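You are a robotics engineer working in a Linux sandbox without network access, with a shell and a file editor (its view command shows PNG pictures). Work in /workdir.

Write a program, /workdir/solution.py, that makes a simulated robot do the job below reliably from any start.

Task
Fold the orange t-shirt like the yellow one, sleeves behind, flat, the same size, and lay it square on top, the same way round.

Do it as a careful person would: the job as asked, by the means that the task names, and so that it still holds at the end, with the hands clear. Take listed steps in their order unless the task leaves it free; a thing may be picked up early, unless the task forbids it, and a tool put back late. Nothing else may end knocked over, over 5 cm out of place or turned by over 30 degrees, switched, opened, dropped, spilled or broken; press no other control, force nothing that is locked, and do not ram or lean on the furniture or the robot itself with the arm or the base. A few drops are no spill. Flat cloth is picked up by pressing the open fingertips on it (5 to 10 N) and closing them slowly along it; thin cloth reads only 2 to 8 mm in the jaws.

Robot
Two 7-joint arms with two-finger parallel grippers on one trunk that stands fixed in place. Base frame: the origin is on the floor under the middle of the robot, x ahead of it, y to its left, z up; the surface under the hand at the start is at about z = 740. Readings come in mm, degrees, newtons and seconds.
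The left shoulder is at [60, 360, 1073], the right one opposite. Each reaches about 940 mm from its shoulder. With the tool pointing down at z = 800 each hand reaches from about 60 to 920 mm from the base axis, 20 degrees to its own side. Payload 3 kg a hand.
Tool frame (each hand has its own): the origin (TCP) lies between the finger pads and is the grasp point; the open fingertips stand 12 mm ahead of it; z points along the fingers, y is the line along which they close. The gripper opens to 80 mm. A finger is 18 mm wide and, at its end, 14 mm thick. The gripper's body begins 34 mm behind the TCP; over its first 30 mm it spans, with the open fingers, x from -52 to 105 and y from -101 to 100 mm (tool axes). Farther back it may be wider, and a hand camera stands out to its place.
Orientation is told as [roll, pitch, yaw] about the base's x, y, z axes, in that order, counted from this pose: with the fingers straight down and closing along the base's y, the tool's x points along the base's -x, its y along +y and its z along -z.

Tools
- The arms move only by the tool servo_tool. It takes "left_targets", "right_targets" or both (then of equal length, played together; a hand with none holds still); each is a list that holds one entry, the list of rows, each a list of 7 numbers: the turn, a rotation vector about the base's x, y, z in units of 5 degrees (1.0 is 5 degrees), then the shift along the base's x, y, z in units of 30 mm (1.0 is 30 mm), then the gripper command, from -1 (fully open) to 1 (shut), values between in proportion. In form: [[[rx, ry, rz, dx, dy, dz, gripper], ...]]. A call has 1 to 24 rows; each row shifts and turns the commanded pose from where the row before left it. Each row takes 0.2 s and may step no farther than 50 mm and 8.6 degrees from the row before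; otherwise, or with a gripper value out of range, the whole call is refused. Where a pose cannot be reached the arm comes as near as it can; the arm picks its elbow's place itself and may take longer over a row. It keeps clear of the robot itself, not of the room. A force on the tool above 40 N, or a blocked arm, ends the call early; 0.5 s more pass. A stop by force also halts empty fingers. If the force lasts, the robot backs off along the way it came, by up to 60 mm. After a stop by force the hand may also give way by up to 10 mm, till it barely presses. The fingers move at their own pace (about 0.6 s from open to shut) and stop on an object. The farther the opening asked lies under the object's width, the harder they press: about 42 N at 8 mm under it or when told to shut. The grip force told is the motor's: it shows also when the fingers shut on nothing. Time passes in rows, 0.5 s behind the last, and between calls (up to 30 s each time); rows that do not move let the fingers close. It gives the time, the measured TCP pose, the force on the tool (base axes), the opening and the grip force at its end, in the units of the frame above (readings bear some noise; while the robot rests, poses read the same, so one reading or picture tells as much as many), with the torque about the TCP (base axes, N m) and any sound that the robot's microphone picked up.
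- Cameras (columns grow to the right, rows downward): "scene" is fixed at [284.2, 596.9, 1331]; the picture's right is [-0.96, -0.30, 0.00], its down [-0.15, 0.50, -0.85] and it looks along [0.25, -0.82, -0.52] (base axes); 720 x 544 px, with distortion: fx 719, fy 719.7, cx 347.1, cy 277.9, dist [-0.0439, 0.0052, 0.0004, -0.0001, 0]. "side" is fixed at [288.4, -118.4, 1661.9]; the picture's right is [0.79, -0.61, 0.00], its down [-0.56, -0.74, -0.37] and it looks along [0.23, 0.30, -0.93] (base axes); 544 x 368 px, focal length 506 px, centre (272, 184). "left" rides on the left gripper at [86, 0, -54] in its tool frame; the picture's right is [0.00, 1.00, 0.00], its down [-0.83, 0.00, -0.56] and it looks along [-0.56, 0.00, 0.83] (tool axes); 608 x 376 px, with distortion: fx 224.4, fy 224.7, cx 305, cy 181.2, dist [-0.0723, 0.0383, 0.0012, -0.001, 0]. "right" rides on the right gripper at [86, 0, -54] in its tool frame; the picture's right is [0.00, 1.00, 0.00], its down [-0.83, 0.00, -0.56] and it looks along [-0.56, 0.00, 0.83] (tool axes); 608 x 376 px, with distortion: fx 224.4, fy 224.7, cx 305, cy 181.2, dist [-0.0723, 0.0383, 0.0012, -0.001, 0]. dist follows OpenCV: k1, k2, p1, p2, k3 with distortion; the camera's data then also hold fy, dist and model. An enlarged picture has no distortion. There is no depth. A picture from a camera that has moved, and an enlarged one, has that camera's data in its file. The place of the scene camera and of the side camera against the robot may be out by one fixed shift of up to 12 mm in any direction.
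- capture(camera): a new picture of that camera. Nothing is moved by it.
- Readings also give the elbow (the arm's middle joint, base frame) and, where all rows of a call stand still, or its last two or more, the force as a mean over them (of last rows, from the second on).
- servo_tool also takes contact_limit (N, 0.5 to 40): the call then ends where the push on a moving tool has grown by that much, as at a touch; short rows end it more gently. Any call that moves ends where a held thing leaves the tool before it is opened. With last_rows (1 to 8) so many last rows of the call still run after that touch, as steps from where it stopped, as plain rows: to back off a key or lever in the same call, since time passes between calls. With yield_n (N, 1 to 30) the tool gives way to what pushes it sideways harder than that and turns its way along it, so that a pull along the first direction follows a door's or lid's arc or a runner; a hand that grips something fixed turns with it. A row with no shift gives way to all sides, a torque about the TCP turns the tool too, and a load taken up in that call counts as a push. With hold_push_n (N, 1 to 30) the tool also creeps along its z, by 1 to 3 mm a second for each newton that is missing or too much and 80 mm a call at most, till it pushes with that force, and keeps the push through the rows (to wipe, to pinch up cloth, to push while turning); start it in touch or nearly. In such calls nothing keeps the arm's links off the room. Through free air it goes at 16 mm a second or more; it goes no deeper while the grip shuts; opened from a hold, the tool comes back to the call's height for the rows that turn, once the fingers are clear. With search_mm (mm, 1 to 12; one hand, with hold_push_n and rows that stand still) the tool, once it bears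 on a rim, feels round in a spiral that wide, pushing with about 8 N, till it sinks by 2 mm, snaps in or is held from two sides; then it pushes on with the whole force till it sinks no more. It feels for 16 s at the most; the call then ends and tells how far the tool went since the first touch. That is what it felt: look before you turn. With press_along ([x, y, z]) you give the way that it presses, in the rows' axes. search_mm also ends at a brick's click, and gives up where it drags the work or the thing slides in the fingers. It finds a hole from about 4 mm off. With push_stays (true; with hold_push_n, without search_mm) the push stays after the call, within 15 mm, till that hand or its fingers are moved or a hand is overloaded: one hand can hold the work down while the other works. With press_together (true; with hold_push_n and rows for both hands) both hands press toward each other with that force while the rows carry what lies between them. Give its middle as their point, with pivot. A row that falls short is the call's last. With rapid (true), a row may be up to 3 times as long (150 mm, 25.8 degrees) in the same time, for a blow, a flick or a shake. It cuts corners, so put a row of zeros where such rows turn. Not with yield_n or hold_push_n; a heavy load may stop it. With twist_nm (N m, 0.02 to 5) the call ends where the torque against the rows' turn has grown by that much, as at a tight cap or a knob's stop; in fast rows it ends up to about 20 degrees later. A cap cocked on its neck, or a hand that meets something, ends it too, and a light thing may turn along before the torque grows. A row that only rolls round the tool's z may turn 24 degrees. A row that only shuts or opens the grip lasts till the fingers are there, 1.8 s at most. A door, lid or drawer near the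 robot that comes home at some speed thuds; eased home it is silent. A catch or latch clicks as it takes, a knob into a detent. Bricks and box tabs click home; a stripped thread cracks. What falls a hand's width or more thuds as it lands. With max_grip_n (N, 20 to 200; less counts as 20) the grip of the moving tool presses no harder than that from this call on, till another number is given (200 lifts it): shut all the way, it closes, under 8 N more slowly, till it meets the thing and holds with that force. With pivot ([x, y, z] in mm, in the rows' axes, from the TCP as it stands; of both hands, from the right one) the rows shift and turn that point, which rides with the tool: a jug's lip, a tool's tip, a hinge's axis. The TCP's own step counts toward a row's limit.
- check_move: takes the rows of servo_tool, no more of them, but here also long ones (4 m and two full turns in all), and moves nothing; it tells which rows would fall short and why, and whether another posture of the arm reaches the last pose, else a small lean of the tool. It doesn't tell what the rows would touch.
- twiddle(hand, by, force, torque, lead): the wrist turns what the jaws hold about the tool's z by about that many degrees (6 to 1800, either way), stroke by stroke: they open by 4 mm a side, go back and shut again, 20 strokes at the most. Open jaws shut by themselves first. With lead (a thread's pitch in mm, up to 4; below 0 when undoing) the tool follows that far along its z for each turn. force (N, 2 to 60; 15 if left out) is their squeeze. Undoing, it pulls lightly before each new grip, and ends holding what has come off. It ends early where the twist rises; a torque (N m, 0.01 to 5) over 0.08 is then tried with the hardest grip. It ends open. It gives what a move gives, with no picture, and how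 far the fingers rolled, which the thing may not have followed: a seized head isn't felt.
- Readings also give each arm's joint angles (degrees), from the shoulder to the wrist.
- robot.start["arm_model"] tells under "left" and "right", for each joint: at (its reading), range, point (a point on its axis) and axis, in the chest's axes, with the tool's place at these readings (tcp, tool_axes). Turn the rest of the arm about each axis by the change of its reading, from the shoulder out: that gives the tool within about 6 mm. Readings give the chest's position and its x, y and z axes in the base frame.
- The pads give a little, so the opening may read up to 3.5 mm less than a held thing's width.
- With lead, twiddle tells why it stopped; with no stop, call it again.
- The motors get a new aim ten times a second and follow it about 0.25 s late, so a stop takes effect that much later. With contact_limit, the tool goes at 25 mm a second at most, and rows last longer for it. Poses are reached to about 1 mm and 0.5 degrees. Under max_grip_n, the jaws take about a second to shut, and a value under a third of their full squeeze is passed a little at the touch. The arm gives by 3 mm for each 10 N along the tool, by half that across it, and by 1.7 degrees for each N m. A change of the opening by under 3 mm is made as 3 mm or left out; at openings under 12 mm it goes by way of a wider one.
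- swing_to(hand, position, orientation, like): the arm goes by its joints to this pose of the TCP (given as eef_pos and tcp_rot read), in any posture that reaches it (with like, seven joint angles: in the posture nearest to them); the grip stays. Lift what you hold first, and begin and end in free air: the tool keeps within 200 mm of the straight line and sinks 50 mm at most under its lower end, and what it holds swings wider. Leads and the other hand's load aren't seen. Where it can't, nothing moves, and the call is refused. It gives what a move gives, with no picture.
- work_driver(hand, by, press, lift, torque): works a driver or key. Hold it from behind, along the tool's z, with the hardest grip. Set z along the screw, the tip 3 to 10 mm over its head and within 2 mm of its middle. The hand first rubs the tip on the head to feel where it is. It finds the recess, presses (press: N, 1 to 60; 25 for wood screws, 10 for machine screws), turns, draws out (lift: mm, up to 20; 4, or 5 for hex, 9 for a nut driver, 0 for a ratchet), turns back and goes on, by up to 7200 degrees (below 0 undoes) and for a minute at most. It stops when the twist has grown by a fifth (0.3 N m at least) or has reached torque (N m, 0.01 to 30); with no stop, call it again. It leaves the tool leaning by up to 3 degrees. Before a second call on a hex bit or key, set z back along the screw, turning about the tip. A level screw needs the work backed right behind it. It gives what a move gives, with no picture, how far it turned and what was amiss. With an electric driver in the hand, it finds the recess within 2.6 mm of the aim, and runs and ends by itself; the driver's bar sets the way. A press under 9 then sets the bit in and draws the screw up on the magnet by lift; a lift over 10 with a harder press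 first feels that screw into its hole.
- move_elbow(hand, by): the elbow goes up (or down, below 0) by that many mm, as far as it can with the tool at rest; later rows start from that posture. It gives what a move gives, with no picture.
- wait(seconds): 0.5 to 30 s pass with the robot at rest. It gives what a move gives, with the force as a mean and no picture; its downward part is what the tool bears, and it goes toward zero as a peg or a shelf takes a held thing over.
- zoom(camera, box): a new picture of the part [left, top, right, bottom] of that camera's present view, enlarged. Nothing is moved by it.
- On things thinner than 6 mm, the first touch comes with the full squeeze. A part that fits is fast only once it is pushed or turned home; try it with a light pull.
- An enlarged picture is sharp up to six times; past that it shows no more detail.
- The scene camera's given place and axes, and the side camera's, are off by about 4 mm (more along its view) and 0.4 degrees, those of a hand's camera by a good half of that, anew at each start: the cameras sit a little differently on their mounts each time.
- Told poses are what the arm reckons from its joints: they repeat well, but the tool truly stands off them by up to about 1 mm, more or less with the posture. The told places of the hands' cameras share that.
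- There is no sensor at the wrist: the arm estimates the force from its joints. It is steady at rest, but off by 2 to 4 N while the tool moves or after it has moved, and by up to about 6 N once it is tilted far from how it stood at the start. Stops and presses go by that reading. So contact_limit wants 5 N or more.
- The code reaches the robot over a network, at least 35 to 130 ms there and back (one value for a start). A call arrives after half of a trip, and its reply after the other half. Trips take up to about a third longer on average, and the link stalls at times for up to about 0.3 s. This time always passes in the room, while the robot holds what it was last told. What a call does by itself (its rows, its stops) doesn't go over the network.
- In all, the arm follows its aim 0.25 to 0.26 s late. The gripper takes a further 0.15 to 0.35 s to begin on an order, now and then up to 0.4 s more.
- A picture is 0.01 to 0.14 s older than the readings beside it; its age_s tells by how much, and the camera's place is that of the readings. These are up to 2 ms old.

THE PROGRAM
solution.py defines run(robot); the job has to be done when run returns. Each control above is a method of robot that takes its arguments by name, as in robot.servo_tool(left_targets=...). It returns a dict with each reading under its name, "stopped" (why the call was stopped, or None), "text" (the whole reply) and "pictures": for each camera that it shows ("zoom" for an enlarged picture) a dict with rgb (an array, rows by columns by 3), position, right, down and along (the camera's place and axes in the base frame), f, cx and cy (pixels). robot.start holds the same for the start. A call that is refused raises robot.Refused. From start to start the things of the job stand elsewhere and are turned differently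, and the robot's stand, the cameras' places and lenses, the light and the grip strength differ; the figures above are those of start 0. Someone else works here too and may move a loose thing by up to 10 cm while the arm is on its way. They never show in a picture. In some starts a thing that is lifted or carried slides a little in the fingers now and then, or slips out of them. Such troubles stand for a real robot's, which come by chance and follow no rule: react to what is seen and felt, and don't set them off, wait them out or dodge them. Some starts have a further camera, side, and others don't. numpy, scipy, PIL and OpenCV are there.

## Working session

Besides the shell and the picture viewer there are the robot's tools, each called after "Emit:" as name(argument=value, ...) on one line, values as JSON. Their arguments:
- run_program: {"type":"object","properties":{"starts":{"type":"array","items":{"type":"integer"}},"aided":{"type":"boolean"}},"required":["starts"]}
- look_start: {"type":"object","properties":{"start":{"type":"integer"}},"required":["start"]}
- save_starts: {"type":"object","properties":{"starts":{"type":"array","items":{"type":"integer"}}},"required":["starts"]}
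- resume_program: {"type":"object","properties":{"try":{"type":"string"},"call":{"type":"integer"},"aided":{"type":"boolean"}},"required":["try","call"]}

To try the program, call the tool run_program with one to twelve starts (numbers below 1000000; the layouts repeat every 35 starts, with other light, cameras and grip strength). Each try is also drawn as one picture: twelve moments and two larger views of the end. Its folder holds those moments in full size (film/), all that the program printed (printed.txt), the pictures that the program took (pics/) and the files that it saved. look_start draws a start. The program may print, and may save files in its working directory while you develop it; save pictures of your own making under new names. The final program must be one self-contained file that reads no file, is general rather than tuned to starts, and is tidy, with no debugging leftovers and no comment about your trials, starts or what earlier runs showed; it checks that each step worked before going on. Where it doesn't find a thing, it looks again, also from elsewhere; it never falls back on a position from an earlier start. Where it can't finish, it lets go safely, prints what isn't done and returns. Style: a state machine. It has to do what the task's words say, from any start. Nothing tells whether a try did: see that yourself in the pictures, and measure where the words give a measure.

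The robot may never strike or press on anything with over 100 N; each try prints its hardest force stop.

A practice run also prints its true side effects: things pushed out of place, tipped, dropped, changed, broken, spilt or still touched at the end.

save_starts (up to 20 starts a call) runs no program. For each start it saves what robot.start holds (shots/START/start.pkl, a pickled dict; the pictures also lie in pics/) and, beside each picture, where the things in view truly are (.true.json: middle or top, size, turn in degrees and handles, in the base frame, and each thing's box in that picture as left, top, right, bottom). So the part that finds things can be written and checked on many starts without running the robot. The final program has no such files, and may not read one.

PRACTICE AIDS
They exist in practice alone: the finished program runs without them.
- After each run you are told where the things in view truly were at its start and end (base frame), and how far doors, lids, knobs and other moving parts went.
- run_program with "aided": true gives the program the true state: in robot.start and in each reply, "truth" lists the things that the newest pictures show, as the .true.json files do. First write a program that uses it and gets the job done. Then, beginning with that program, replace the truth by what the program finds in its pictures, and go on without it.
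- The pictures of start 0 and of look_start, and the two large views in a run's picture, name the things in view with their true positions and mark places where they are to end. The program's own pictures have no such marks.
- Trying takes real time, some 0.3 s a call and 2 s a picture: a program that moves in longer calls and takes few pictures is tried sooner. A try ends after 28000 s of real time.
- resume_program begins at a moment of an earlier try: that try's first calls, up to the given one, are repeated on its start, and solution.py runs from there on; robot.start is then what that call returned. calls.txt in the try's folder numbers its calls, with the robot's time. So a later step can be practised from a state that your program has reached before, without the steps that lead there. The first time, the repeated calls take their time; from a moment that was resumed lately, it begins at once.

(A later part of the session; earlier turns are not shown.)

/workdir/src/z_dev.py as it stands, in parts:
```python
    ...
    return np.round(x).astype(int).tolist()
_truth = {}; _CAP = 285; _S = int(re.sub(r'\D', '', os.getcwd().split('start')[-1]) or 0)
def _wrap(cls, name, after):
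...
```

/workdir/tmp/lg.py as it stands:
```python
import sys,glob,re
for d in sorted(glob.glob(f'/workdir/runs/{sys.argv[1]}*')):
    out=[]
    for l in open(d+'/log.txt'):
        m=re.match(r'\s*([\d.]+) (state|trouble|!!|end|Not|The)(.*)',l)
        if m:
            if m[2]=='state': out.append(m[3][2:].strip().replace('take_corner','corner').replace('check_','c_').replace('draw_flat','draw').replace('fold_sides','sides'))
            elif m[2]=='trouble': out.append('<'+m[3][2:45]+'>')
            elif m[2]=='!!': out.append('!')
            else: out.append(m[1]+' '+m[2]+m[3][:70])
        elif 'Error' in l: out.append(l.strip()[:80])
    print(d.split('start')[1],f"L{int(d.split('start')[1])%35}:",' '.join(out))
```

```bash
cd /workdir && cat src/d_job.py
```

```text
# ---------------------------------------------------------------- the job

class Job:
    """A state machine: each state checks what it is handed and names the next state."""

    ATTEMPTS = 5

    def __init__(self, robot):
        self.arms = Arms(robot)
        self.table = None
        self.pile = None
        self.pile_top = None
        self.shirt_at = None
        self.holder = None
        self.corner_held = False
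        self.sleeve_side = 0
        self.hang = None
        self.diagonal = None
        self.frame = None
        self.cloth = None
        self.untouched = True
        self.drawn_out = False
        self.tried = []
        self.pile_home = None
        self.folded = set()
        self.bulge = None
        self.nudges = 0

    def run(self):
        in_the_air = (self.take_corner, self.change_hands, self.lay_out)
        essential = (self.begin, self.pick_up, self.push_pile_back)
        latest = {self.take_off: 1500, self.pick_up: 2000}
        state, visits = self.begin, Counter()
        while state is not None:
            name = state.__name__
            visits[name] += 1
            if self.arms.reading["t"] > latest.get(state, np.inf):
                raise Trouble("it did not come out neat in several tries")
            if visits[name] > self.ATTEMPTS * (2 if state in essential else 1):
                if state in essential:
                    raise Trouble(f"{name} keeps failing")
                self.let_go()
                state = self.pick_up
                continue
            print("state:", name)
            try:
                state, done = state(), state
                if done == self.pick_up:
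                    visits.clear()
            except Trouble as trouble:
                print("trouble:", trouble)
                self.let_go()
                if isinstance(trouble, Spoilt) or state in in_the_air:
                    state = self.pick_up

    def give_up(self):
        self.let_go()
        if self.pile_is_away():
            with suppress(Trouble, self.arms.robot.Refused):
                self.push_pile(self.pile.frame.local(self.pile_home)[1])

    # ------------------------------------------------------------ looking

    def survey(self):
        """Maps the table from two heights of view with both hand cameras."""
        for shift in (0, 120, -120):
            views = []
            for x, z, pitch in ((490, 1230, 20), (600, 1250, 0)):
                self.arms.move(Leg({hand: Goal((x, 80 + shift + 190 * SIDE[hand], z), rot(0, pitch), OPEN)
                                    for hand in HANDS}))
                views += [self.arms.view(hand) for hand in HANDS]
            table = Table(views, self.table)
            if len(table.shirt) > 500 and len(table.pile) > 500:
                self.table = table
                self.shirt_at = table.shirt.mean(0)
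                if self.pile and np.linalg.norm(table.pile.mean(0) - self.pile.frame.origin) > 30:
                    self.pile.frame = Frame(table.pile.mean(0), self.pile.frame.heading)
                return
            if len(table.shirt) > 500 and self.pile and self.pile.share_of(table.shirt) > 0.4:
                self.shirt_at = table.shirt.mean(0)
                return
        raise Trouble("the shirt and the pile are not both in sight")

    def view_from_above(self, centre, radius, z, hand=None):
        hand = hand or min(HANDS, key=lambda h: span(h, centre))
        self.arms.move(Leg({hand: overlooking(hand, centre, radius, z), OTHER[hand]: parked(OTHER[hand])}))
        for each in HANDS:
            self.arms.unwind(each)
        return self.arms.view(hand)

    def look(self, radius=280, z=TABLE + 6):
        """The whole shirt from above; where it is not, the table is searched again."""
        for attempt in range(4):
            view = self.view_from_above(self.shirt_at, radius + 25 * attempt, z)
            cloth = Cloth(view, self.shirt_at, z)
            if cloth.area < 12000:
                self.survey()
                continue
            self.shirt_at = cloth.middle()
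            if cloth.whole:
                return cloth
        raise Trouble("the shirt is not in sight")

    def measure_pile(self):
        """The yellow shirt's outline; the first time, its height is felt as well."""
        centre = self.table.pile.mean(0) if self.pile is None else self.pile.frame.origin
        for _ in range(4):
            level = TABLE + 30 if self.pile_top is None else self.pile_top - 17
            view = self.view_from_above(centre, 200, level, "left")
            outline = yellow_points(view, centre, level)
            if outline is None:
                self.survey()
                centre = self.table.pile.mean(0)
                continue
            self.pile = Square(outline)
            centre = self.pile.frame.origin
            if self.pile_top is not None:
                return
            self.arms.move(Leg({"left": Goal(vec(*centre, TABLE + 120), rot(), 40)}))
            height = self.arms.feel("left", TABLE + 10)
            self.pile_top = height if TABLE + 12 < height < TABLE + 100 else None
        raise Trouble("the pile is not in sight")

    # ------------------------------------------------------------ handling

    def is_clear(self, goal):
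        """Whether fingers and housing keep off the pile and off tall things at this goal."""
        tips = [(x, side * (goal.opening / 2 + 14), -12) for x in (-9, 9) for side in (1, -1)]
        points = goal.position + goal.rotation.apply(np.vstack([HOUSING, tips]))
        on_pile = (self.pile.outside(points) < 10) & (points[:, 2] < self.pile_top)
        on_tall = (self.table.read("headroom", points) < 15) & (points[:, 2] < TALL)
        return not (on_pile | on_tall).any()

    def pinch_goal(self, hand, place, rotation, opening, top=TABLE + 4):
        """The goal for a pinch at this place, or None where the hand has no room."""
        goal = pinching(hand, place, rotation, opening, top, self.arms.floor)
        in_reach = overreach(hand, goal.position, goal.rotation) < 8
        return goal if in_reach and self.table.read("inland", place) > 5 and self.is_clear(goal) else None

    def pinch(self, cloth, down):
        """Presses the open fingertips on the cloth at each hand's goal and shuts them."""
        arms = self.arms
        pair = len(down) == 2
        nearest = min(goal.position[0] for goal in down.values())

        def above(height, x=0, apart=0, rows=1):
            return Leg({hand: goal._replace(position=goal.position + (
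                pair * max(0, x - nearest), pair * apart * SIDE[hand], height))
                for hand, goal in down.items()}, rows=rows)

        # Near the trunk the hands come in low from in front, or the shoulders wind up.
        idle = {hand: parked(hand) for hand in HANDS if hand not in down}
        arms.move(Leg({**idle, **above(125, 430, 45).goals}))
        for hand in down:
            arms.unwind(hand)
        arms.move(above(70, 380), above(62))
        for hand, goal in down.items():
            if cloth is not None and not cloth.still_at(arms.view(hand), goal.position - (0, 0, 12)):
                raise Trouble("the shirt is not where it was")
        with suppress(Bump):
            arms.move(above(12), above(-4, rows=3))
        if any(arms.position(hand)[2] > goal.position[2] + 15 for hand, goal in down.items()):
            raise Trouble("something is under the hand")
        arms.pinch_up(down)
        self.check_grip(down)

    def check_grip(self, hands):
        if not all(self.arms.holds(hand) for hand in hands):
            raise Trouble("there is no cloth in the fingers")

    def let_go(self):
        """Puts down on the table whatever is held, and lifts the open hands."""
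        arms = self.arms
        arms.floor = TABLE
        holding = [hand for hand in HANDS if arms.holds(hand)]
        try:
            if holding and max(arms.position(hand)[2] for hand in holding) > TABLE + 130:
                place = laying_place(self.table, 0)
                self.shirt_at = place.world((0, -150))
                if len(holding) == 2:
                    half = np.linalg.norm(arms.position("left") - arms.position("right")) / 2
                    legs = [abreast(place, half, d, z, 15) for d, z in ((-280, 1150), (-50, 810))]
                else:
                    hand = holding[0]
                    arms.unwind(hand)
                    legs = [Leg({OTHER[hand]: parked(OTHER[hand])})]
                    legs += [Leg({hand: Goal(place.at(0, d, z), rot(0, 0, -45 * SIDE[hand]))})
                             for d, z in ((-260, 1150), (-30, 800))]
                arms.move(*legs)
        except Trouble as trouble:
            print("trouble:", trouble)
        try:
            arms.move(grip(HANDS, 50), Leg({hand: Goal(
                vec(*arms.position(hand)[:2], max(arms.position(hand)[2], TABLE + 190))) for hand in HANDS}))
        except Trouble as trouble:
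            print("trouble:", trouble)
        for hand in HANDS:
            if arms.position(hand)[2] > TABLE + 110:
                arms.unwind(hand)

    def draw(self, cloth, yoke):
        """Lifts the shirt by its shoulders and draws it toward the robot, flat and face down."""
        arms = self.arms
        half, inset = SHOULDER_GRIP
        down = {}
        for hand in HANDS:
            places = yoke.world([(SIDE[hand] * (half - u), inset + d - u / 2)
                                 for u in (0, 12, 24, 36) for d in range(0, 16, 3)])
            rotation = rot(0, 0, wrap(yoke.heading) - 90 * SIDE[hand])
            goals = (self.pinch_goal(hand, place, rotation, 44)
                     for place in places[cloth.grid.read(cloth.depth, places) > 6])
            down[hand] = next(filter(None, goals), None)
        if None in down.values():
            raise Spoilt("there is no room for the hands")
        self.pinch(cloth, down)
        half = np.linalg.norm(down["left"].position - down["right"].position) / 2
        self.frame = frame = folding_place(self.table)
        far = max((d for d in range(400, 470, 5) if all(
            span(hand, frame.world((SIDE[hand] * half, d))) < 910 for hand in HANDS)), default=400)
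        half = min(half, SHOULDER_GRIP[0]) + 2
        arms.move(arms.raised(HANDS, 150), abreast(frame, half, 230, TABLE + 450),
                  abreast(frame, half, far - 15, TABLE + 450), pause(HANDS, 0.4))
        self.check_grip(HANDS)
        arms.move(abreast(frame, half, far, TABLE + 400), abreast(frame, half, inset + 14, TABLE + 28),
                  grip(HANDS, 36))
        arms.move(arms.raised(HANDS, 90))
        self.shirt_at = frame.world((0, LENGTH / 2))

    def fold_over(self, cloth, side, start, end, opening, height, slant=0.0, back=None):
        """One hand carries a point of the edge over in an arc and smooths it down."""
        frame = self.frame
        hand = HAND_AT[side]
        far = {h: max(span(h, frame.world(start)), span(h, frame.world(end))) for h in HANDS}
        if far[hand] > max(790, far[OTHER[hand]]):
            hand = OTHER[hand]
        shifts = [vec(-side * u, d) for u in range(0, 60, 4) for d in range(-40, 41, 4)]
        for shift in sorted(shifts, key=np.linalg.norm):
            place = frame.world(start + shift)
            outer = frame.world(start + shift + (side * (opening / 2 + 12), 0))
            if cloth.grid.read(cloth.depth, place) < 6 or self.table.read("inland", outer) < -8:
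                continue
            goal = self.pinch_goal(hand, place, rot(0, 0, frame.heading + slant), opening)
            if goal:
                break
        else:
            raise Spoilt("there is no room for the hand")
        start, end = start + shift, end + shift * (-1, 1)
        while span(hand, frame.world(end)) > 866 and end[1] > LENGTH - 70:
            end = end - (0, 2)
        self.pinch(cloth, {hand: goal})
        radius, onward = np.linalg.norm(end - start) / 2, unit(end - start)
        arc = [Goal(frame.at(*(start + (end - start) * (1 - np.cos(angle)) / 2),
                             TABLE + 17 + height * radius * np.sin(angle) + 14 * angle / np.pi),
                    rot(0, 0, frame.heading + slant * (1 - angle / np.pi)))
               for angle in np.radians([45, 90, 135, 180])]
        if end[1] > LENGTH / 2:
            onward = vec(-side, 0)
        stroke = 22
        if back is not None:
            arc += [Goal(frame.at(*(end + back) / 2, TABLE + 50)), Goal(frame.at(*back, TABLE + 36))]
            end, onward, stroke = back, vec(side, 0), 10
        self.arms.move(*(Leg({hand: goal}, 30) for goal in arc), grip([hand], 26),
                       Leg({hand: Goal(frame.at(*(end + stroke * onward), TABLE + 36))}),
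                       Leg({hand: Goal(frame.at(*(end + (stroke + 3) * onward), TABLE + 130))}))

    def fold_sleeve(self, cloth, side, points):
        """The lower sleeve is doubled back, or its weight would drag it out when the packet hangs."""
        start = points[np.argmax(points @ (side, 0.1))] + (-17 * side, 2)
        lower = side < 0
        end = vec(side * (self.pile.width - (17 if lower else -1)) - start[0], start[1] - (10 if lower else 13))
        self.fold_over(cloth, side, start, end, 44, 0.7, back=vec(side * 33, end[1] + 9) if lower else None)

    def fold_hem(self, cloth, side, points):
        corner = points[np.argmax(points @ (side, 0.15))]
        slant = np.clip(heading_of((corner[1] - 205, corner[0] - 25 * side)), -30, 30)
        start = corner + Frame((0, 0), slant).world((-14 * side, -16))[::-1]
        end = vec(side * (self.pile.width - HALF_WIDTH + 31), LENGTH - 18)
        self.fold_over(cloth, side, start, end, 40, 0.8, slant)
        self.folded.add(side)

    def pinch_pair(self, cloth, frame, d, half, top, splay):
        """Both hands pinch across the strip or the packet; next to the pile one stands steeper."""
        for leans in ((splay, splay), (14, 26), (26, 14), (4, 26), (26, 4)):
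            goals = {hand: abreast(frame, half, d, top, lean).goals[hand] for hand, lean in zip(HANDS, leans)}
            down = {hand: self.pinch_goal(hand, goal.position[:2], goal.rotation, 44, top)
                    for hand, goal in goals.items()}
            if None not in down.values():
                return self.pinch(cloth, down)
        raise Spoilt("there is no room for the hands")

    def transfer(self, cloth, packet):
        """Takes the packet by its fold and draws it onto the pile from the far side."""
        arms, target, top, inset = self.arms, self.pile.frame, self.pile_top, 14
        frame = packet.frame.moved(d=-packet.length / 2)
        local = frame.local(cloth.points)
        fold = local[local[:, 1] < 45, 0]
        frame = frame.moved(u=(fold.min() + fold.max()) / 2)
        half = np.clip(np.ptp(fold) / 2 - 8, 66, 75)
        splay = SPLAY + 0.45 * (75 - half)
        self.pinch_pair(cloth, frame, inset, half - 2, TABLE + 16, splay)
        high = top + self.pile.length + 4
< truncated lines 304-365 >
...re_of(cloth.points) > 0.45:
            return self.take_off
        options = []
        for frame, side, misfit in (cloth.find(YOKE), cloth.find(FLANK)):
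            place = frame.world((side * SLEEVE_GRIP[0], SLEEVE_GRIP[1]))
            if misfit < 4 and cloth.grid.read(cloth.depth, place) > 4:
                hand = HAND_AT[-side if cloth.face_up else side]
                options.append((hand, place, frame.heading + 90 - 30 * side, True))
        if self.drawn_out:
            place, heading = cloth.blunt_end()
            options.append((min(HANDS, key=lambda hand: span(hand, place)), place, heading, True))
        for place, heading in cloth.loose_corners():
            hand = "right" if span("right", place) < max(830, span("left", place)) else "left"
            options.append((hand, place, heading, False))
        for hand, place, heading, known in options:
            goals = [self.pinch_goal(hand, place, rot(0, 0, wrap(heading + turn, 0, 180)), 35)
                     for turn in (0, 20, -20, 45, -45, 90)]
            tried = sum(np.linalg.norm(place - other) < 20 for other in self.tried)
            if any(goals) and tried < 2:
                break
        else:
            raise Trouble("there is no corner to take")
        self.tried.append(place)
        self.pinch(cloth, {hand: next(filter(None, goals))})
        self.tried, self.drawn_out = [], False
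        self.holder, self.corner_held = hand, known or self.untouched
        self.sleeve_side = SIDE[hand] if self.corner_held else 0
        self.untouched = False
        self.arms.move(self.arms.raised([hand], 100), Leg({hand: Goal(rotation=rot())}))
        return self.take_corner

    def take_corner(self):
        """The free hand takes the lowest tip of the hanging shirt."""
        arms, holder, taker = self.arms, self.holder, OTHER[self.holder]
        self.hang = hanging_place(self.table)
        poses = watching(taker, self.hang)
        approach = poses[-1][0]
        for turn, plumb in ((180, 0.4), (125, 0.0), (70, 0.0)):
            held = Goal(vec(*self.hang, TABLE + 650), rot(0, 0, approach + turn * SIDE[taker]))
            arms.move(Leg({holder: held, taker: poses[0][1]}), pause(HANDS, 1.6))
            views = []
            for _, pose in poses:
                arms.move(Leg({taker: pose}))
                views.append(arms.view(taker))
            self.check_grip([holder])
            tip = lowest_tip(views, arms.position(holder), plumb)
            self.diagonal = arms.position(holder)[2] - tip[2]
            rotation = rot(0, -70, approach)
            ahead, place = rotation.apply([0, 0, -1]), tip + (0, 0, 16)
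            arms.move(Leg({taker: Goal(place - 110 * ahead, rotation)}),
                      Leg({taker: Goal(place + 5 * ahead)}, 30), grip([taker], SHUT))
            if arms.holds(taker):
                across = self.corner_held and DIAGONAL[0] < self.diagonal < DIAGONAL[1]
                return self.lay_out if across else self.change_hands
            arms.move(grip([taker], OPEN), Leg({taker: Goal(place - 130 * ahead)}))
        raise Trouble("the hanging tip was missed")

    def change_hands(self):
        """Leaves the shirt to the hand that took its lowest tip, which is surely a corner."""
        arms, holder = self.arms, self.holder
        half = np.clip(self.diagonal / 2 - 40, 90, 200)
        arms.move(abreast(Frame(self.hang, 0), half, 0, TABLE + 420))
        self.check_grip(HANDS)
        outward = arms.aim[holder].position + (0, 120 * SIDE[holder], 40)
        arms.move(grip([holder], OPEN), Leg({holder: Goal(outward)}))
        self.holder, self.corner_held, self.sleeve_side = OTHER[holder], True, 0
        return self.take_corner

    def lay_out(self):
        """Draws the shirt out by its diagonal and lays it down with the shoulders free."""
        arms = self.arms
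        half = (self.diagonal - 15) / 2
        place = laying_place(self.table, self.sleeve_side)
        end = abreast(place, half - 2, 0, TABLE + 30)
        for hand, goal in end.goals.items():
            if self.table.read("room", goal.position) < 130:
                end.goals[hand] = goal._replace(position=vec(*goal.position[:2], self.pile_top + 28))
        arms.move(abreast(place, half - 32, -260, TABLE + 390), abreast(place, half, -340, TABLE + 330))
        self.check_grip(HANDS)
        arms.move(end, grip(HANDS, 36))
        arms.move(arms.raised(HANDS, 90))
        self.shirt_at, self.drawn_out = place.world((0, -130)), not self.sleeve_side
        # A sleeve that was caught in the air is twisted, and would spoil the hold on its shoulder.
        return self.draw_flat if self.sleeve_side else self.pick_up

    def draw_flat(self):
        """Finds the shoulders of the shirt that was laid out, and draws it flat by them."""
        self.survey()
        cloth = self.look()
        yoke, _, misfit = cloth.find(YOKE)
        if cloth.face_up or misfit > 4.5 or abs(wrap(yoke.heading)) > 75:
            return self.pick_up
        self.draw(cloth, yoke)
        return self.check_flat

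    def check_flat(self):
        """The body has to lie flat and face down, and the collar may not be tucked under."""
        cloth = self.look()
        frame, errors = cloth.find_body(self.frame)
        collar = frame.world(trace(YOKE[2:], 10)[0])
        misfit = abs(cloth.grid.read(cloth.depth, collar[self.table.read("inland", collar) > -8]))
        if cloth.face_up or np.percentile(errors, 85) > 14 or misfit.sum() > 17 * len(collar):
            return self.pick_up
        self.frame, self.cloth, self.folded = frame, cloth, set()
        return self.fold_sides

    def fold_sides(self):
        """Folds the sleeves onto the back, then the hem corners, till a strip is left."""
        for _ in range(9):
            cloth, self.cloth = self.cloth or self.look(), None
            local = self.frame.local(cloth.points)
            upper, lower = local[local[:, 1] < 225], local[local[:, 1] > 260]
            if cloth.face_up or min(len(upper), len(lower)) < 4000:
                return self.pick_up
            folds = [(fold, side, points)
                     for fold, points, spare in ((self.fold_sleeve, upper, 60), (self.fold_hem, lower, 20))
                     for side in (-1, 1)
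                     if (side * points[:, 0]).max() > self.pile.width / 2 + spare
                     or (fold == self.fold_hem and side not in self.folded)]
            if not folds:
                self.cloth = cloth
                return self.turn_over
            fold, side, points = folds[0]
            fold(cloth, side, points)
        return self.pick_up

    def turn_over(self):
        """Both hands bring the collar end over onto the hem, so that the front comes on top."""
        arms = self.arms
        cloth, self.cloth = self.cloth or self.look(), None
        box, width, length = box_of(cloth.points, self.frame.heading)
        if length < 0.7 * LENGTH:
            return self.carry
        if length > LENGTH + 35 or abs(width - self.pile.width) > 30 or cloth.area < 0.81 * width * length:
            raise Spoilt("the strip is out of shape")
        local = box.local(cloth.points)
        collar, hem = (box.world(((band[:, 0].min() + band[:, 0].max()) / 2, d))
                       for d in (45 - length / 2, length / 2 - 70)
                       for band in [local[abs(local[:, 1] - d) < 20]])
        frame, half, splay = Frame(collar, heading_of(hem - collar)).moved(d=-45), 68, SPLAY + 3
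        inset = next((d for d in range(28, 80, 2) if self.table.read(
            "inland", frame.world([(-half, d), (half, d)])).min() > 18), 80)

        def landing(pull):
            """Where the hands let go; a pull takes up slack, which has to be made good."""
            return 2 * self.pile.length - inset - 25 - pull + min(pull, 24)

        def across(d, z, opening=None, step=49.0, apart=0, lean=0):
            return abreast(frame, half + apart, d, TABLE + z, splay + lean, opening, step)

        def fits(d, z):
            return all(self.is_clear(goal) and span(hand, goal.position) < 828
                       for hand, goal in across(d, z, 30).goals.items())

        # Drawing the strip toward the robot keeps the hem in reach and the hands off the pile.
        pulls = [0] + [pull for pull in range(30, 240, 10) if frame.world((0, inset - pull))[0] > 250]
        pull = next((pull for pull in pulls if fits(landing(pull) + 60, 35)), min(pulls[-1], 60))
        start, end = inset - pull, landing(pull)
        rise = next((rise for rise in range(0, 40, 4) if fits(end + 35, 35 + rise)), 0)
        onward = next((d for d in (60, 50, 40) if fits(end + d, 40 + rise)), 35)
        self.pinch_pair(cloth, frame, inset, half - 1, TABLE + 8, splay)
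        radius = (end - start) / 2
        # Leaning farther on the way keeps the wrists from bending backward.
        legs = [across(start, 40, step=40, lean=7)] if pull else []
        legs += [across(start + radius * (1 - np.cos(angle)),
                        25 + 0.8 * radius * np.sin(angle) + (10 + rise) * angle / np.pi, lean=lean)
                 for angle, lean in zip(np.radians([60, 120, 180]), (13, 13, 0))]
        arms.move(*legs, grip(HANDS, 30), across(end + onward, 40 + rise, step=25),
                  across(end + onward, 140, apart=60))
        self.shirt_at = frame.world((0, end - 60))
        return self.carry

    def carry(self):
        """Lays the packet on the pile; a pile that the right hand cannot span is drawn near."""
        cloth = self.look(200, TABLE + 14)
        packet, self.nudges = Packet(cloth, self.frame.heading), 0
        if self.pile.share_of(cloth.points) > 0.45:
            return self.smooth
        if not packet.matches(self.pile, 40):
            return self.pick_up
        self.measure_pile()
        pile = self.pile.frame
        if (touchdown(pile) < 65 and self.pile_home is None
                and span("left", pile.world((0, self.pile.length / 2 + 27))) < 830):
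            return self.draw_pile_near
        self.transfer(cloth, packet)
        return self.smooth

    def draw_pile_near(self):
        """If a short way will nearly do, the pile is drawn no farther than it may stay."""
        self.pile_home = self.pile.frame.origin
        wanted = 80 - touchdown(self.pile.frame)
        self.push_pile(-(min(wanted, 140) if wanted > 50 else min(wanted, 34)))
        return self.carry

    def smooth(self):
        """Pats the packet down from its fold toward its collar."""
        arms, frame, top = self.arms, self.pile.frame, self.pile_top

        def tips(d, height, step=48.0):
            return Leg({"left": pinching("left", frame.world((0, d)), rot(0, 0, frame.heading), 60,
                                         top + height, top + 30)}, step)

        arms.move(Leg({"right": parked("right"), **tips(-80, 120).goals}))
        arms.unwind("left")
        with suppress(Bump):
            arms.move(*(leg for d in (-80, -40, 0, 40)
                        for leg in (tips(d, 62), tips(d, 18, 15), tips(d, 62))))
        arms.move(arms.raised(["left"], 70))
        return self.check_pile

    def check_pile(self):
        """The packet has to cover the pile squarely, collar up, with nothing sticking out."""
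        pile = self.pile
        cloth = self.look(200, self.pile_top + 12)
        packet = Packet(cloth, pile.frame.heading)
        local, aside = pile.frame.local(cloth.points), pile.outside(cloth.pile)
        beyond = np.concatenate([local.max(0), -local.min(0)]) - np.tile((pile.width, pile.length), 2) / 2
        in_place = np.count_nonzero((aside > 25) & (aside < 60)) < 300 and beyond.min() > -22
        self.bulge = packet.bulge(pile)
        print("edges beyond the pile's:", beyond.round())
        if in_place and packet.face_up and 9 < self.bulge.excess < 45 and self.nudges < 3:
            self.nudges += 1
            return self.square_up
        if (in_place and packet.matches(pile, 23) and packet.collar_in_middle()
                and abs(packet.frame.heading - pile.frame.heading) < 7
                and max(beyond.max(), self.bulge.excess) < 13):
            return self.push_pile_back
        self.cloth = cloth
        return self.take_off

    def square_up(self):
        """Two fingertips scoop in what stands out at a side of the packet."""
        arms, pile, (excess, side, line, d) = self.arms, self.pile, self.bulge
        rotation = rot(0, -12 * side, pile.frame.heading - 90)

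        def tips(u, height, step=48.0):
            place = pile.frame.world((side * u, np.clip(d, -70, 70)))
            return Leg({"left": pinching("left", place, rotation, 40, self.pile_top + height, TABLE)}, step)

        rim = pile.width / 2 + 13
        outside = max(line + excess + 23, rim + 3)
        start = tips(outside, -8, 24).goals["left"]
        if overreach("left", start.position, start.rotation) < 8:
            arms.move(tips(outside, 120))
            arms.unwind("left")
            with suppress(Bump):
                arms.move(tips(outside, 40), tips(outside, -8, 24), tips(rim, 0, 8), tips(line + 3, 2, 6))
            arms.move(tips(line + 16, 10), tips(line + 20, 130))
        return self.check_pile

    def take_off(self):
        """Takes a badly laid packet off the pile by its shoulder, to be folded anew."""
        cloth, self.cloth = self.cloth or self.look(200, self.pile_top + 12), None
        if self.pile.share_of(cloth.points) < 0.3:
            return self.pick_up
        places = cloth.grid.xy[cloth.depth > min(26, cloth.depth.max() - 1)]
        amiss = np.maximum(span("left", places) - 820, 0) + np.maximum(self.pile.outside(places) + 15, 0)
        place = places[np.argmax(self.pile.frame.local(places) @ (0.5, 1) - 3 * amiss)]
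        rotation = rot(0, 0, self.pile.frame.heading)
        self.pinch(cloth, {"left": pinching("left", place, rotation, 40, self.pile_top + 14, self.pile_top)})
        self.holder, self.corner_held, self.sleeve_side = "left", False, 0
        self.arms.move(self.arms.raised(["left"], 300))
        return self.take_corner

    def push_pile_back(self):
        """Pushes a pile that was drawn near back to its place; the packet shows how far it went."""
        if not self.pile_is_away():
            return None
        frame = self.pile.frame
        before = self.look(200, self.pile_top + 12).middle()
        self.push_pile(frame.local(self.pile_home)[1])
        self.shirt_at = self.pile.frame.origin
        went = self.look(200, self.pile_top + 12).middle() - before
        self.pile.frame = Frame(frame.origin + went, frame.heading)
        return self.push_pile_back


def run(robot):
    job = Job(robot)
    try:
        job.run()
        print("The orange t-shirt lies folded on the pile.")
    except (Trouble, robot.Refused) as trouble:
        job.give_up()
        print("Not done: the orange t-shirt does not lie neatly folded on the pile;", trouble)
```

```bash
cd /workdir && sed -i 's/_CAP = 285/_CAP = 310/' src/z_dev.py && sh mk.sh src/z_dev.py && sed -n 300,368p src/d_job.py && cp -r src src_037
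```

```text
        half = np.clip(np.ptp(fold) / 2 - 8, 66, 75)
        splay = SPLAY + 0.45 * (75 - half)
        self.pinch_pair(cloth, frame, inset, half - 2, TABLE + 16, splay)
        high = top + self.pile.length + 4
        far, end = touchdown(target), inset + 15 - packet.length / 2
        arms.move(abreast(frame, half, inset + 25, TABLE + 120, splay),
                  abreast(frame, half, inset + 130, high + 25, splay))
        arms.floor = top
        arms.move(abreast(target, half, far - 40, high + 15, splay),
                  abreast(target, half, far, high - 2, splay), pause(HANDS, 0.6))
        self.check_grip(HANDS)
        arms.move(abreast(target, half, end + 8, top + 44, splay, step=30),
                  abreast(target, half, end, top + 34, splay), grip(HANDS, 30))
        arms.move(arms.raised(HANDS, 70))
        arms.floor = TABLE
        arms.move(Leg({"right": Goal(arms.aim["right"].position + (0, -200, 80))}))
        self.shirt_at = target.origin

    def push_pile(self, by):
        """Open fingers push the pile along itself by its lowest shirt.

        On the way out the packet lies on the pile. The hand then leans away from it, and the
        fingertips skim the table, or they would ride up on the shirt's round edge.
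        """
        arms, frame, way = self.arms, self.pile.frame, np.sign(by)
        edge = self.pile.length / 2 + 8
        hand, lean, low = "left", 0, 8
        if by > 0:
            in_reach = span("right", frame.world((0, by - edge))) < 860
            hand, lean, low = ("right", 22, 1.5) if in_reach else ("left", 12, 1.5)

        def tips(travel, height, step=48.0):
            place = frame.world((0, way * (travel - edge)))
            return Leg({hand: pinching(hand, place, rot(0, -lean, frame.heading), OPEN,
                                       TABLE + height, TABLE - 5)}, step)

        arms.move(Leg({OTHER[hand]: parked(OTHER[hand])}), tips(20, 170))
        arms.unwind(hand, always=by > 0)
        arms.move(tips(-20, 110), tips(-20, 20))
        for _ in range(5):
            travel = way * frame.local(arms.position(hand))[1] + edge
            with suppress(Bump):
                arms.move(tips(max(travel - 5, -20), low, 8), tips(abs(by), low, 6))
                break
        arms.move(tips(abs(by) - 25, 16, 25), tips(abs(by) - 30, 160))
        self.pile.frame = frame.moved(d=by)

    def pile_is_away(self):
        return self.pile_home is not None and self.pile.frame.local(self.pile_home)[1] > 42

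    # ------------------------------------------------------------ states

    def begin(self):
        self.arms.move(Leg({hand: Goal((540, 260 * SIDE[hand], 1150), rot(0, 10), OPEN) for hand in HANDS}))
        for hand in HANDS:
            self.arms.unwind(hand, always=True)
        self.survey()
        self.measure_pile()
        return self.pick_up

    def pick_up(self):
        """Lifts the shirt by a sleeve if one can be told, else by a corner that stands out."""
        if not self.untouched:
            self.survey()
        cloth = self.look(210 if self.untouched else 280, TABLE + 8)
        if self.pile.share_of(cloth.points) > 0.45:
            return self.take_off
        options = []
        for frame, side, misfit in (cloth.find(YOKE), cloth.find(FLANK)):
```

Emit:
run_program(starts=[700,728,714,709,717,720,723,726,702,705,711,731], aided=true)

```text
start 700: the program ran to its end; ended at 235 s after 129 calls; force stops 1, the hardest at 40 N; side effects: none; picture: runs/037_start700/film.png
truly, at the start (base frame, mm): orange t-shirt middle [540.0, 55.0, 768.0], its own corners (two of the hem, then the upper outer ends) [[545.0, 98.0, 742.0], [528.0, 29.0, 741.0], [608.0, 72.0, 751.0], [575.0, 125.0, 741.0]], the middle of its top edge [578.0, 108.0, 754.0], 19% lying open; folded yellow t-shirt middle [542.0, 304.0, 771.0], turned -78.0 degrees; folded green t-shirt middle [555.0, 305.0, 750.0], turned -81.0 degrees
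truly, at the end (base frame, mm): orange t-shirt middle [538.0, 299.0, 797.0], its own corners (two of the hem, then the upper outer ends) [[581.0, 350.0, 793.0], [582.0, 274.0, 784.0], [560.0, 292.0, 793.0], [558.0, 318.0, 803.0]], the middle of its top edge [648.0, 314.0, 783.0], 28% lying open; folded yellow t-shirt middle [542.0, 304.0, 771.0], turned -78.0 degrees; folded green t-shirt middle [555.0, 305.0, 750.0], turned -81.0 degrees

start 728: the program ran to its end; ended at 268 s after 148 calls; force stops 1, the hardest at 40 N; side effects: none; picture: runs/037_start728/film.png
truly, at the start (base frame, mm): orange t-shirt middle [659.0, -3.0, 768.0], its own corners (two of the hem, then the upper outer ends) [[655.0, 40.0, 742.0], [652.0, -31.0, 741.0], [721.0, 27.0, 751.0], [679.0, 73.0, 741.0]], the middle of its top edge [685.0, 56.0, 754.0], 19% lying open; folded yellow t-shirt middle [725.0, 339.0, 771.0], turned -58.0 degrees; folded green t-shirt middle [737.0, 334.0, 750.0], turned -61.0 degrees
truly, at the end (base frame, mm): orange t-shirt middle [706.0, 330.0, 798.0], its own corners (two of the hem, then the upper outer ends) [[698.0, 427.0, 783.0], [774.0, 317.0, 785.0], [738.0, 336.0, 796.0], [739.0, 333.0, 786.0]], the middle of its top edge [783.0, 417.0, 783.0], 28% lying open; folded yellow t-shirt middle [711.0, 341.0, 771.0], turned -53.0 degrees; folded green t-shirt middle [721.0, 338.0, 750.0], turned -55.0 degrees

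start 714: the program ran to its end; ended at 311 s after 170 calls; force stops 0; side effects: tee pile was pushed out of place; picture: runs/037_start714/film.png
truly, at the start (base frame, mm): orange t-shirt middle [516.0, 67.0, 768.0], its own corners (two of the hem, then the upper outer ends) [[536.0, 106.0, 742.0], [497.0, 47.0, 741.0], [586.0, 61.0, 751.0], [573.0, 122.0, 741.0]], the middle of its top edge [570.0, 105.0, 754.0], 19% lying open; folded yellow t-shirt middle [560.0, 478.0, 771.0], turned -81.0 degrees; folded green t-shirt middle [573.0, 478.0, 750.0], turned -83.0 degrees
truly, at the end (base frame, mm): orange t-shirt middle [464.0, 454.0, 797.0], its own corners (two of the hem, then the upper outer ends) [[513.0, 536.0, 789.0], [544.0, 424.0, 786.0], [473.0, 476.0, 796.0], [505.0, 508.0, 799.0]], the middle of its top edge [575.0, 445.0, 783.0], 29% lying open; folded yellow t-shirt middle [474.0, 464.0, 771.0], turned -78.0 degrees; folded green t-shirt middle [487.0, 465.0, 750.0], turned -81.0 degrees

start 709: the program ran to its end; ended at 260 s after 124 calls; force stops 1, the hardest at 40 N; side effects: none; picture: runs/037_start709/film.png
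truly, at the start (base frame, mm): orange t-shirt middle [369.0, 9.0, 768.0], its own corners (two of the hem, then the upper outer ends) [[375.0, 52.0, 742.0], [356.0, -16.0, 741.0], [437.0, 24.0, 751.0], [406.0, 79.0, 741.0]], the middle of its top edge [408.0, 61.0, 754.0], 19% lying open; folded yellow t-shirt middle [457.0, 344.0, 771.0], turned -63.0 degrees; folded green t-shirt middle [469.0, 339.0, 750.0], turned -66.0 degrees
truly, at the end (base frame, mm): orange t-shirt middle [452.0, 342.0, 796.0], its own corners (two of the hem, then the upper outer ends) [[482.0, 399.0, 787.0], [504.0, 314.0, 786.0], [480.0, 345.0, 789.0], [479.0, 377.0, 793.0]], the middle of its top edge [566.0, 390.0, 779.0], 28% lying open; folded yellow t-shirt middle [457.0, 344.0, 771.0], turned -63.0 degrees; folded green t-shirt middle [469.0, 339.0, 750.0], turned -66.0 degrees

start 717: the program ran to its end; ended at 278 s after 141 calls; force stops 0; side effects: none; picture: runs/037_start717/film.png
truly, at the start (base frame, mm): orange t-shirt middle [533.0, 48.0, 768.0], its own corners (two of the hem, then the upper outer ends) [[529.0, 91.0, 742.0], [527.0, 20.0, 741.0], [595.0, 79.0, 751.0], [552.0, 124.0, 741.0]], the middle of its top edge [559.0, 107.0, 754.0], 20% lying open; folded yellow t-shirt middle [529.0, 401.0, 771.0], turned -114.0 degrees; folded green t-shirt middle [533.0, 395.0, 750.0], turned -117.0 degrees
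truly, at the end (base frame, mm): orange t-shirt middle [518.0, 405.0, 797.0], its own corners (two of the hem, then the upper outer ends) [[573.0, 428.0, 783.0], [494.0, 323.0, 792.0], [534.0, 367.0, 788.0], [583.0, 430.0, 790.0]], the middle of its top edge [625.0, 345.0, 783.0], 28% lying open; folded yellow t-shirt middle [528.0, 402.0, 771.0], turned -114.0 degrees; folded green t-shirt middle [533.0, 395.0, 750.0], turned -117.0 degrees

start 720: the program ran to its end; ended at 235 s after 129 calls; force stops 0; side effects: none; picture: runs/037_start720/film.png
truly, at the start (base frame, mm): orange t-shirt middle [641.0, 45.0, 768.0], its own corners (two of the hem, then the upper outer ends) [[639.0, 88.0, 742.0], [634.0, 18.0, 741.0], [705.0, 73.0, 751.0], [664.0, 120.0, 741.0]], the middle of its top edge [670.0, 104.0, 754.0], 20% lying open; folded yellow t-shirt middle [650.0, 381.0, 771.0], turned -106.0 degrees; folded green t-shirt middle [657.0, 371.0, 750.0], turned -108.0 degrees
truly, at the end (base frame, mm): orange t-shirt middle [640.0, 380.0, 796.0], its own corners (two of the hem, then the upper outer ends) [[708.0, 401.0, 785.0], [687.0, 356.0, 784.0], [706.0, 374.0, 788.0], [680.0, 431.0, 796.0]], the middle of its top edge [761.0, 351.0, 782.0], 29% lying open; folded yellow t-shirt middle [650.0, 381.0, 771.0], turned -106.0 degrees; folded green t-shirt middle [657.0, 371.0, 750.0], turned -108.0 degrees

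start 723: the program ran to its end; ended at 228 s after 131 calls; force stops 0; side effects: none; picture: runs/037_start723/film.png
truly, at the start (base frame, mm): orange t-shirt middle [611.0, 26.0, 768.0], its own corners (two of the hem, then the upper outer ends) [[649.0, 45.0, 742.0], [583.0, 22.0, 741.0], [662.0, -21.0, 751.0], [689.0, 35.0, 741.0]], the middle of its top edge [676.0, 23.0, 754.0], 20% lying open; folded yellow t-shirt middle [819.0, 236.0, 771.0], turned -126.0 degrees; folded green t-shirt middle [829.0, 226.0, 750.0], turned -128.0 degrees
truly, at the end (base frame, mm): orange t-shirt middle [814.0, 239.0, 797.0], its own corners (two of the hem, then the upper outer ends) [[904.0, 224.0, 790.0], [840.0, 171.0, 791.0], [850.0, 231.0, 807.0], [886.0, 258.0, 795.0]], the middle of its top edge [898.0, 163.0, 783.0], 28% lying open; folded yellow t-shirt middle [819.0, 236.0, 771.0], turned -126.0 degrees; folded green t-shirt middle [829.0, 226.0, 750.0], turned -128.0 degrees

start 726: the program ran to its end; ended at 254 s after 137 calls; force stops 0; side effects: none; picture: runs/037_start726/film.png
truly, at the start (base frame, mm): orange t-shirt middle [681.0, -41.0, 768.0], its own corners (two of the hem, then the upper outer ends) [[679.0, 2.0, 742.0], [674.0, -68.0, 741.0], [745.0, -13.0, 751.0], [704.0, 34.0, 741.0]], the middle of its top edge [710.0, 18.0, 754.0], 19% lying open; folded yellow t-shirt middle [735.0, 319.0, 771.0], turned -107.0 degrees; folded green t-shirt middle [742.0, 309.0, 750.0], turned -110.0 degrees
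truly, at the end (base frame, mm): orange t-shirt middle [699.0, 325.0, 797.0], its own corners (two of the hem, then the upper outer ends) [[726.0, 330.0, 783.0], [730.0, 259.0, 787.0], [734.0, 309.0, 783.0], [758.0, 352.0, 783.0]], the middle of its top edge [821.0, 296.0, 769.0], 29% lying open; folded yellow t-shirt middle [704.0, 327.0, 771.0], turned -105.0 degrees; folded green t-shirt middle [711.0, 316.0, 750.0], turned -108.0 degrees

start 702: the program ran to its end; ended at 229 s after 129 calls; force stops 0; side effects: none; picture: runs/037_start702/film.png
truly, at the start (base frame, mm): orange t-shirt middle [580.0, -239.0, 768.0], its own corners (two of the hem, then the upper outer ends) [[594.0, -198.0, 742.0], [563.0, -261.0, 741.0], [649.0, -236.0, 751.0], [629.0, -177.0, 741.0]], the middle of its top edge [628.0, -195.0, 754.0], 19% lying open; folded yellow t-shirt middle [566.0, 64.0, 771.0], turned -100.0 degrees; folded green t-shirt middle [575.0, 50.0, 750.0], turned -103.0 degrees
truly, at the end (base frame, mm): orange t-shirt middle [563.0, 62.0, 796.0], its own corners (two of the hem, then the upper outer ends) [[641.0, 85.0, 791.0], [631.0, 24.0, 785.0], [573.0, 59.0, 802.0], [604.0, 105.0, 794.0]], the middle of its top edge [678.0, 42.0, 782.0], 28% lying open; folded yellow t-shirt middle [566.0, 64.0, 771.0], turned -100.0 degrees; folded green t-shirt middle [574.0, 50.0, 750.0], turned -103.0 degrees

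start 705: the program ran to its end; ended at 301 s after 152 calls; force stops 2, the hardest at 40 N; side effects: none; picture: runs/037_start705/film.png
truly, at the start (base frame, mm): orange t-shirt middle [394.0, 129.0, 768.0], its own corners (two of the hem, then the upper outer ends) [[395.0, 172.0, 742.0], [385.0, 103.0, 741.0], [460.0, 153.0, 751.0], [422.0, 203.0, 741.0]], the middle of its top edge [427.0, 186.0, 754.0], 19% lying open; folded yellow t-shirt middle [467.0, 397.0, 771.0], turned -90.0 degrees; folded green t-shirt middle [478.0, 389.0, 750.0], turned -92.0 degrees; washing basket middle [895.0, 45.0, 780.0], turned -90.0 degrees
truly, at the end (base frame, mm): orange t-shirt middle [450.0, 401.0, 795.0], its own corners (two of the hem, then the upper outer ends) [[515.0, 442.0, 783.0], [512.0, 367.0, 788.0], [447.0, 391.0, 796.0], [514.0, 406.0, 783.0]], the middle of its top edge [560.0, 393.0, 783.0], 28% lying open; folded yellow t-shirt middle [464.0, 399.0, 771.0], turned -91.0 degrees; folded green t-shirt middle [475.0, 389.0, 750.0], turned -93.0 degrees

start 711: the program ran to its end; ended at 281 s after 168 calls; force stops 1, the hardest at 40 N; side effects: none; picture: runs/037_start711/film.png
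truly, at the start (base frame, mm): orange t-shirt middle [506.0, -15.0, 768.0], its own corners (two of the hem, then the upper outer ends) [[502.0, 28.0, 742.0], [499.0, -42.0, 741.0], [568.0, 15.0, 751.0], [526.0, 61.0, 741.0]], the middle of its top edge [533.0, 44.0, 754.0], 19% lying open; folded yellow t-shirt middle [494.0, 291.0, 771.0], turned -79.0 degrees; folded green t-shirt middle [508.0, 292.0, 750.0], turned -82.0 degrees; washing basket middle [945.0, -55.0, 780.0], turned -90.0 degrees
truly, at the end (base frame, mm): orange t-shirt middle [485.0, 284.0, 794.0], its own corners (two of the hem, then the upper outer ends) [[500.0, 334.0, 786.0], [539.0, 204.0, 789.0], [566.0, 273.0, 792.0], [504.0, 315.0, 783.0]], the middle of its top edge [601.0, 310.0, 783.0], 33% lying open; folded yellow t-shirt middle [494.0, 291.0, 771.0], turned -79.0 degrees; folded green t-shirt middle [508.0, 292.0, 750.0], turned -82.0 degrees

start 731: the program ran to its end; ended at 311 s after 250 calls; force stops 1, the hardest at 40 N; side effects: none; picture: runs/037_start731/film.png
truly, at the start (base frame, mm): orange t-shirt middle [386.0, -110.0, 768.0], its own corners (two of the hem, then the upper outer ends) [[396.0, -68.0, 742.0], [372.0, -134.0, 741.0], [455.0, -99.0, 751.0], [428.0, -43.0, 741.0]], the middle of its top edge [429.0, -61.0, 754.0], 19% lying open; folded yellow t-shirt middle [413.0, 328.0, 771.0], turned -97.0 degrees; folded green t-shirt middle [422.0, 313.0, 750.0], turned -100.0 degrees
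truly, at the end (base frame, mm): orange t-shirt middle [432.0, -90.0, 750.0], its own corners (two of the hem, then the upper outer ends) [[640.0, -1.0, 742.0], [653.0, -114.0, 754.0], [381.0, -82.0, 757.0], [323.0, -141.0, 761.0]], the middle of its top edge [255.0, -98.0, 741.0], 45% lying open; folded yellow t-shirt middle [413.0, 328.0, 771.0], turned -97.0 degrees; folded green t-shirt middle [422.0, 313.0, 750.0], turned -100.0 degrees
```

```bash
cd /workdir && python tmp/lg.py 037 | sed 's/if o.get.*TimeoutError: cap/CAP/; s/raise TimeoutError.*/CAP/' | cut -c1-420; for s in runs/037_*; do echo $s $(grep -h 'bulge\|edges' $s/log.txt | sed "s/edges beyond the pile's://" | tr -s ' ' | tr '\n' '|'); done; python tmp/lk.py 037 carry,check_pile 9 1.7 160
```

```text
700 L0: begin pick_up corner lay_out draw c_flat sides turn_over carry smooth c_pile square_up c_pile CAP
702 L2: begin pick_up corner lay_out draw c_flat sides turn_over ! ! ! carry smooth c_pile CAP
705 L5: begin pick_up corner lay_out draw c_flat sides turn_over <there is no cloth in the fingers> turn_over carry ! smooth c_pile square_up c_pile square_up c_pile square_up c_pile CAP
709 L9: begin pick_up corner lay_out draw c_flat sides turn_over carry smooth c_pile CAP
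711 L11: begin pick_up corner lay_out draw c_flat sides turn_over carry ! ! ! ! ! ! ! ! ! ! ! ! ! <a place is out of reach> ! ! ! ! ! ! ! ! ! ! ! ! ! <a place is out of reach> carry smooth c_pile square_up c_pile square_up c_pile square_up c_pile CAP
714 L14: begin pick_up corner lay_out draw c_flat sides turn_over carry draw_pile_near carry <there is no cloth in the fingers> carry smooth c_pile square_up c_pile square_up c_pile square_up c_pile CAP 309.8 end real 2680
717 L17: begin pick_up corner lay_out draw c_flat sides turn_over ! carry smooth c_pile square_up c_pile square_up c_pile square_up c_pile CAP
720 L20: begin pick_up corner lay_out draw c_flat sides turn_over carry smooth c_pile CAP
723 L23: begin pick_up corner lay_out draw c_flat sides turn_over carry smooth c_pile square_up c_pile square_up c_pile square_up c_pile CAP
726 L26: begin pick_up corner lay_out draw c_flat sides turn_over carry draw_pile_near carry smooth c_pile CAP
728 L28: begin pick_up corner lay_out draw c_flat sides turn_over carry draw_pile_near carry smooth c_pile push_pile_back ! push_pile_back 268.0 The orange t-shirt lies folded on the pile. 268.0 end real 2547
731 L31: begin pick_up corner lay_out draw c_flat sides turn_over ! ! ! ! ! ! ! ! ! ! ! ! ! <a place is out of reach> ! ! ! ! ! ! ! ! ! ! ! ! ! <a place is out of reach> turn_over ! ! ! ! ! ! ! ! ! ! ! ! ! <a place is out of reach> ! ! ! ! ! ! ! ! ! ! ! ! ! <a place is out of reach> turn_over ! ! ! ! ! ! ! ! ! ! ! ! ! <a place is out of reach> ! ! ! ! ! ! ! ! ! ! ! ! ! <a place is out of reach> turn_over ! ! ! ! ! ! 
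runs/037_start700 219.7 [ 3. 7. 1. -5.]| 219.7 bulge [9, 1, 89, 64] -> square_up| 228.7 [-3. 7. 1. -5.]| 228.7 bulge [2, 1, 90, 48] -> push_pile_back|
runs/037_start702 220.9 [-2. 7. -0. -3.]| 220.9 bulge [4, -1, 90, 55] -> push_pile_back|
runs/037_start705 260.7 [24. -3. -2. 11.]| 260.7 bulge [24, 1, 94, 56] -> square_up| 271.0 [15. -4. -2. 12.]| 271.0 bulge [15, 1, 94, 51] -> square_up| 281.4 [14. -3. -3. 11.]| 281.4 bulge [14, 1, 94, 50] -> square_up| 291.5 [10. -4. -1. 14.]| 291.5 bulge [10, 1, 94, 53] -> take_off|
runs/037_start709 252.9 [ 2. 12. -6. 1.]| 252.9 bulge [6, 1, 90, 62] -> push_pile_back|
runs/037_start711 245.4 [ 6. 2. 21. 16.]| 245.4 bulge [21, -1, 96, 35] -> square_up| 254.5 [ 6. 2. 15. 17.]| 254.5 bulge [15, -1, 96, 30] -> square_up| 263.7 [ 6. 4. 16. 17.]| 263.7 bulge [16, -1, 96, 29] -> square_up| 272.8 [ 6. 4. 15. 16.]| 272.8 bulge [15, -1, 96, 29] -> take_off|
runs/037_start714 273.9 [10. -4. 28. 8.]| 273.9 bulge [28, -1, 94, 32] -> square_up| 284.0 [11. -5. 22. 8.]| 284.0 bulge [22, -1, 94, 33] -> square_up| 293.9 [12. -4. 23. 8.]| 293.9 bulge [23, -1, 94, 34] -> square_up| 304.6 [11. -6. 23. 8.]| 304.6 bulge [23, -1, 94, 33] -> take_off|
runs/037_start717 237.2 [-6. 7. 15. 1.]| 237.2 bulge [15, -1, 95, 55] -> square_up| 249.7 [-5. 5. 10. 1.]| 249.7 bulge [10, -1, 95, 56] -> square_up| 260.5 [-6. 3. 12. 2.]| 260.5 bulge [12, -1, 95, 53] -> square_up| 271.4 [-3. 7. 9. 1.]| 271.4 bulge [9, -1, 95, 54] -> push_pile_back|
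runs/037_start720 226.8 [-0. 0. 9. 6.]| 226.8 bulge [9, -1, 96, 63] -> push_pile_back|
runs/037_start723 216.5 [15. -5. 8. -5.]| 216.5 bulge [15, 1, 96, 55] -> square_up| 217.5 [14. -8. 8. -5.]| 217.5 bulge [14, 1, 96, 56] -> square_up| 218.4 [14. -8. 7. -5.]| 218.4 bulge [14, 1, 96, 56] -> square_up| 219.4 [15. -8. 7. -5.]| 219.4 bulge [15, 1, 96, 57] -> take_off|
runs/037_start726 247.5 [-1. 8. 2. 1.]| 247.5 bulge [7, 1, 87, 77] -> push_pile_back|
runs/037_start728 234.8 [1. 0. 7. 2.]| 234.8 bulge [7, -1, 96, -6] -> take_off|
runs/037_start731
```

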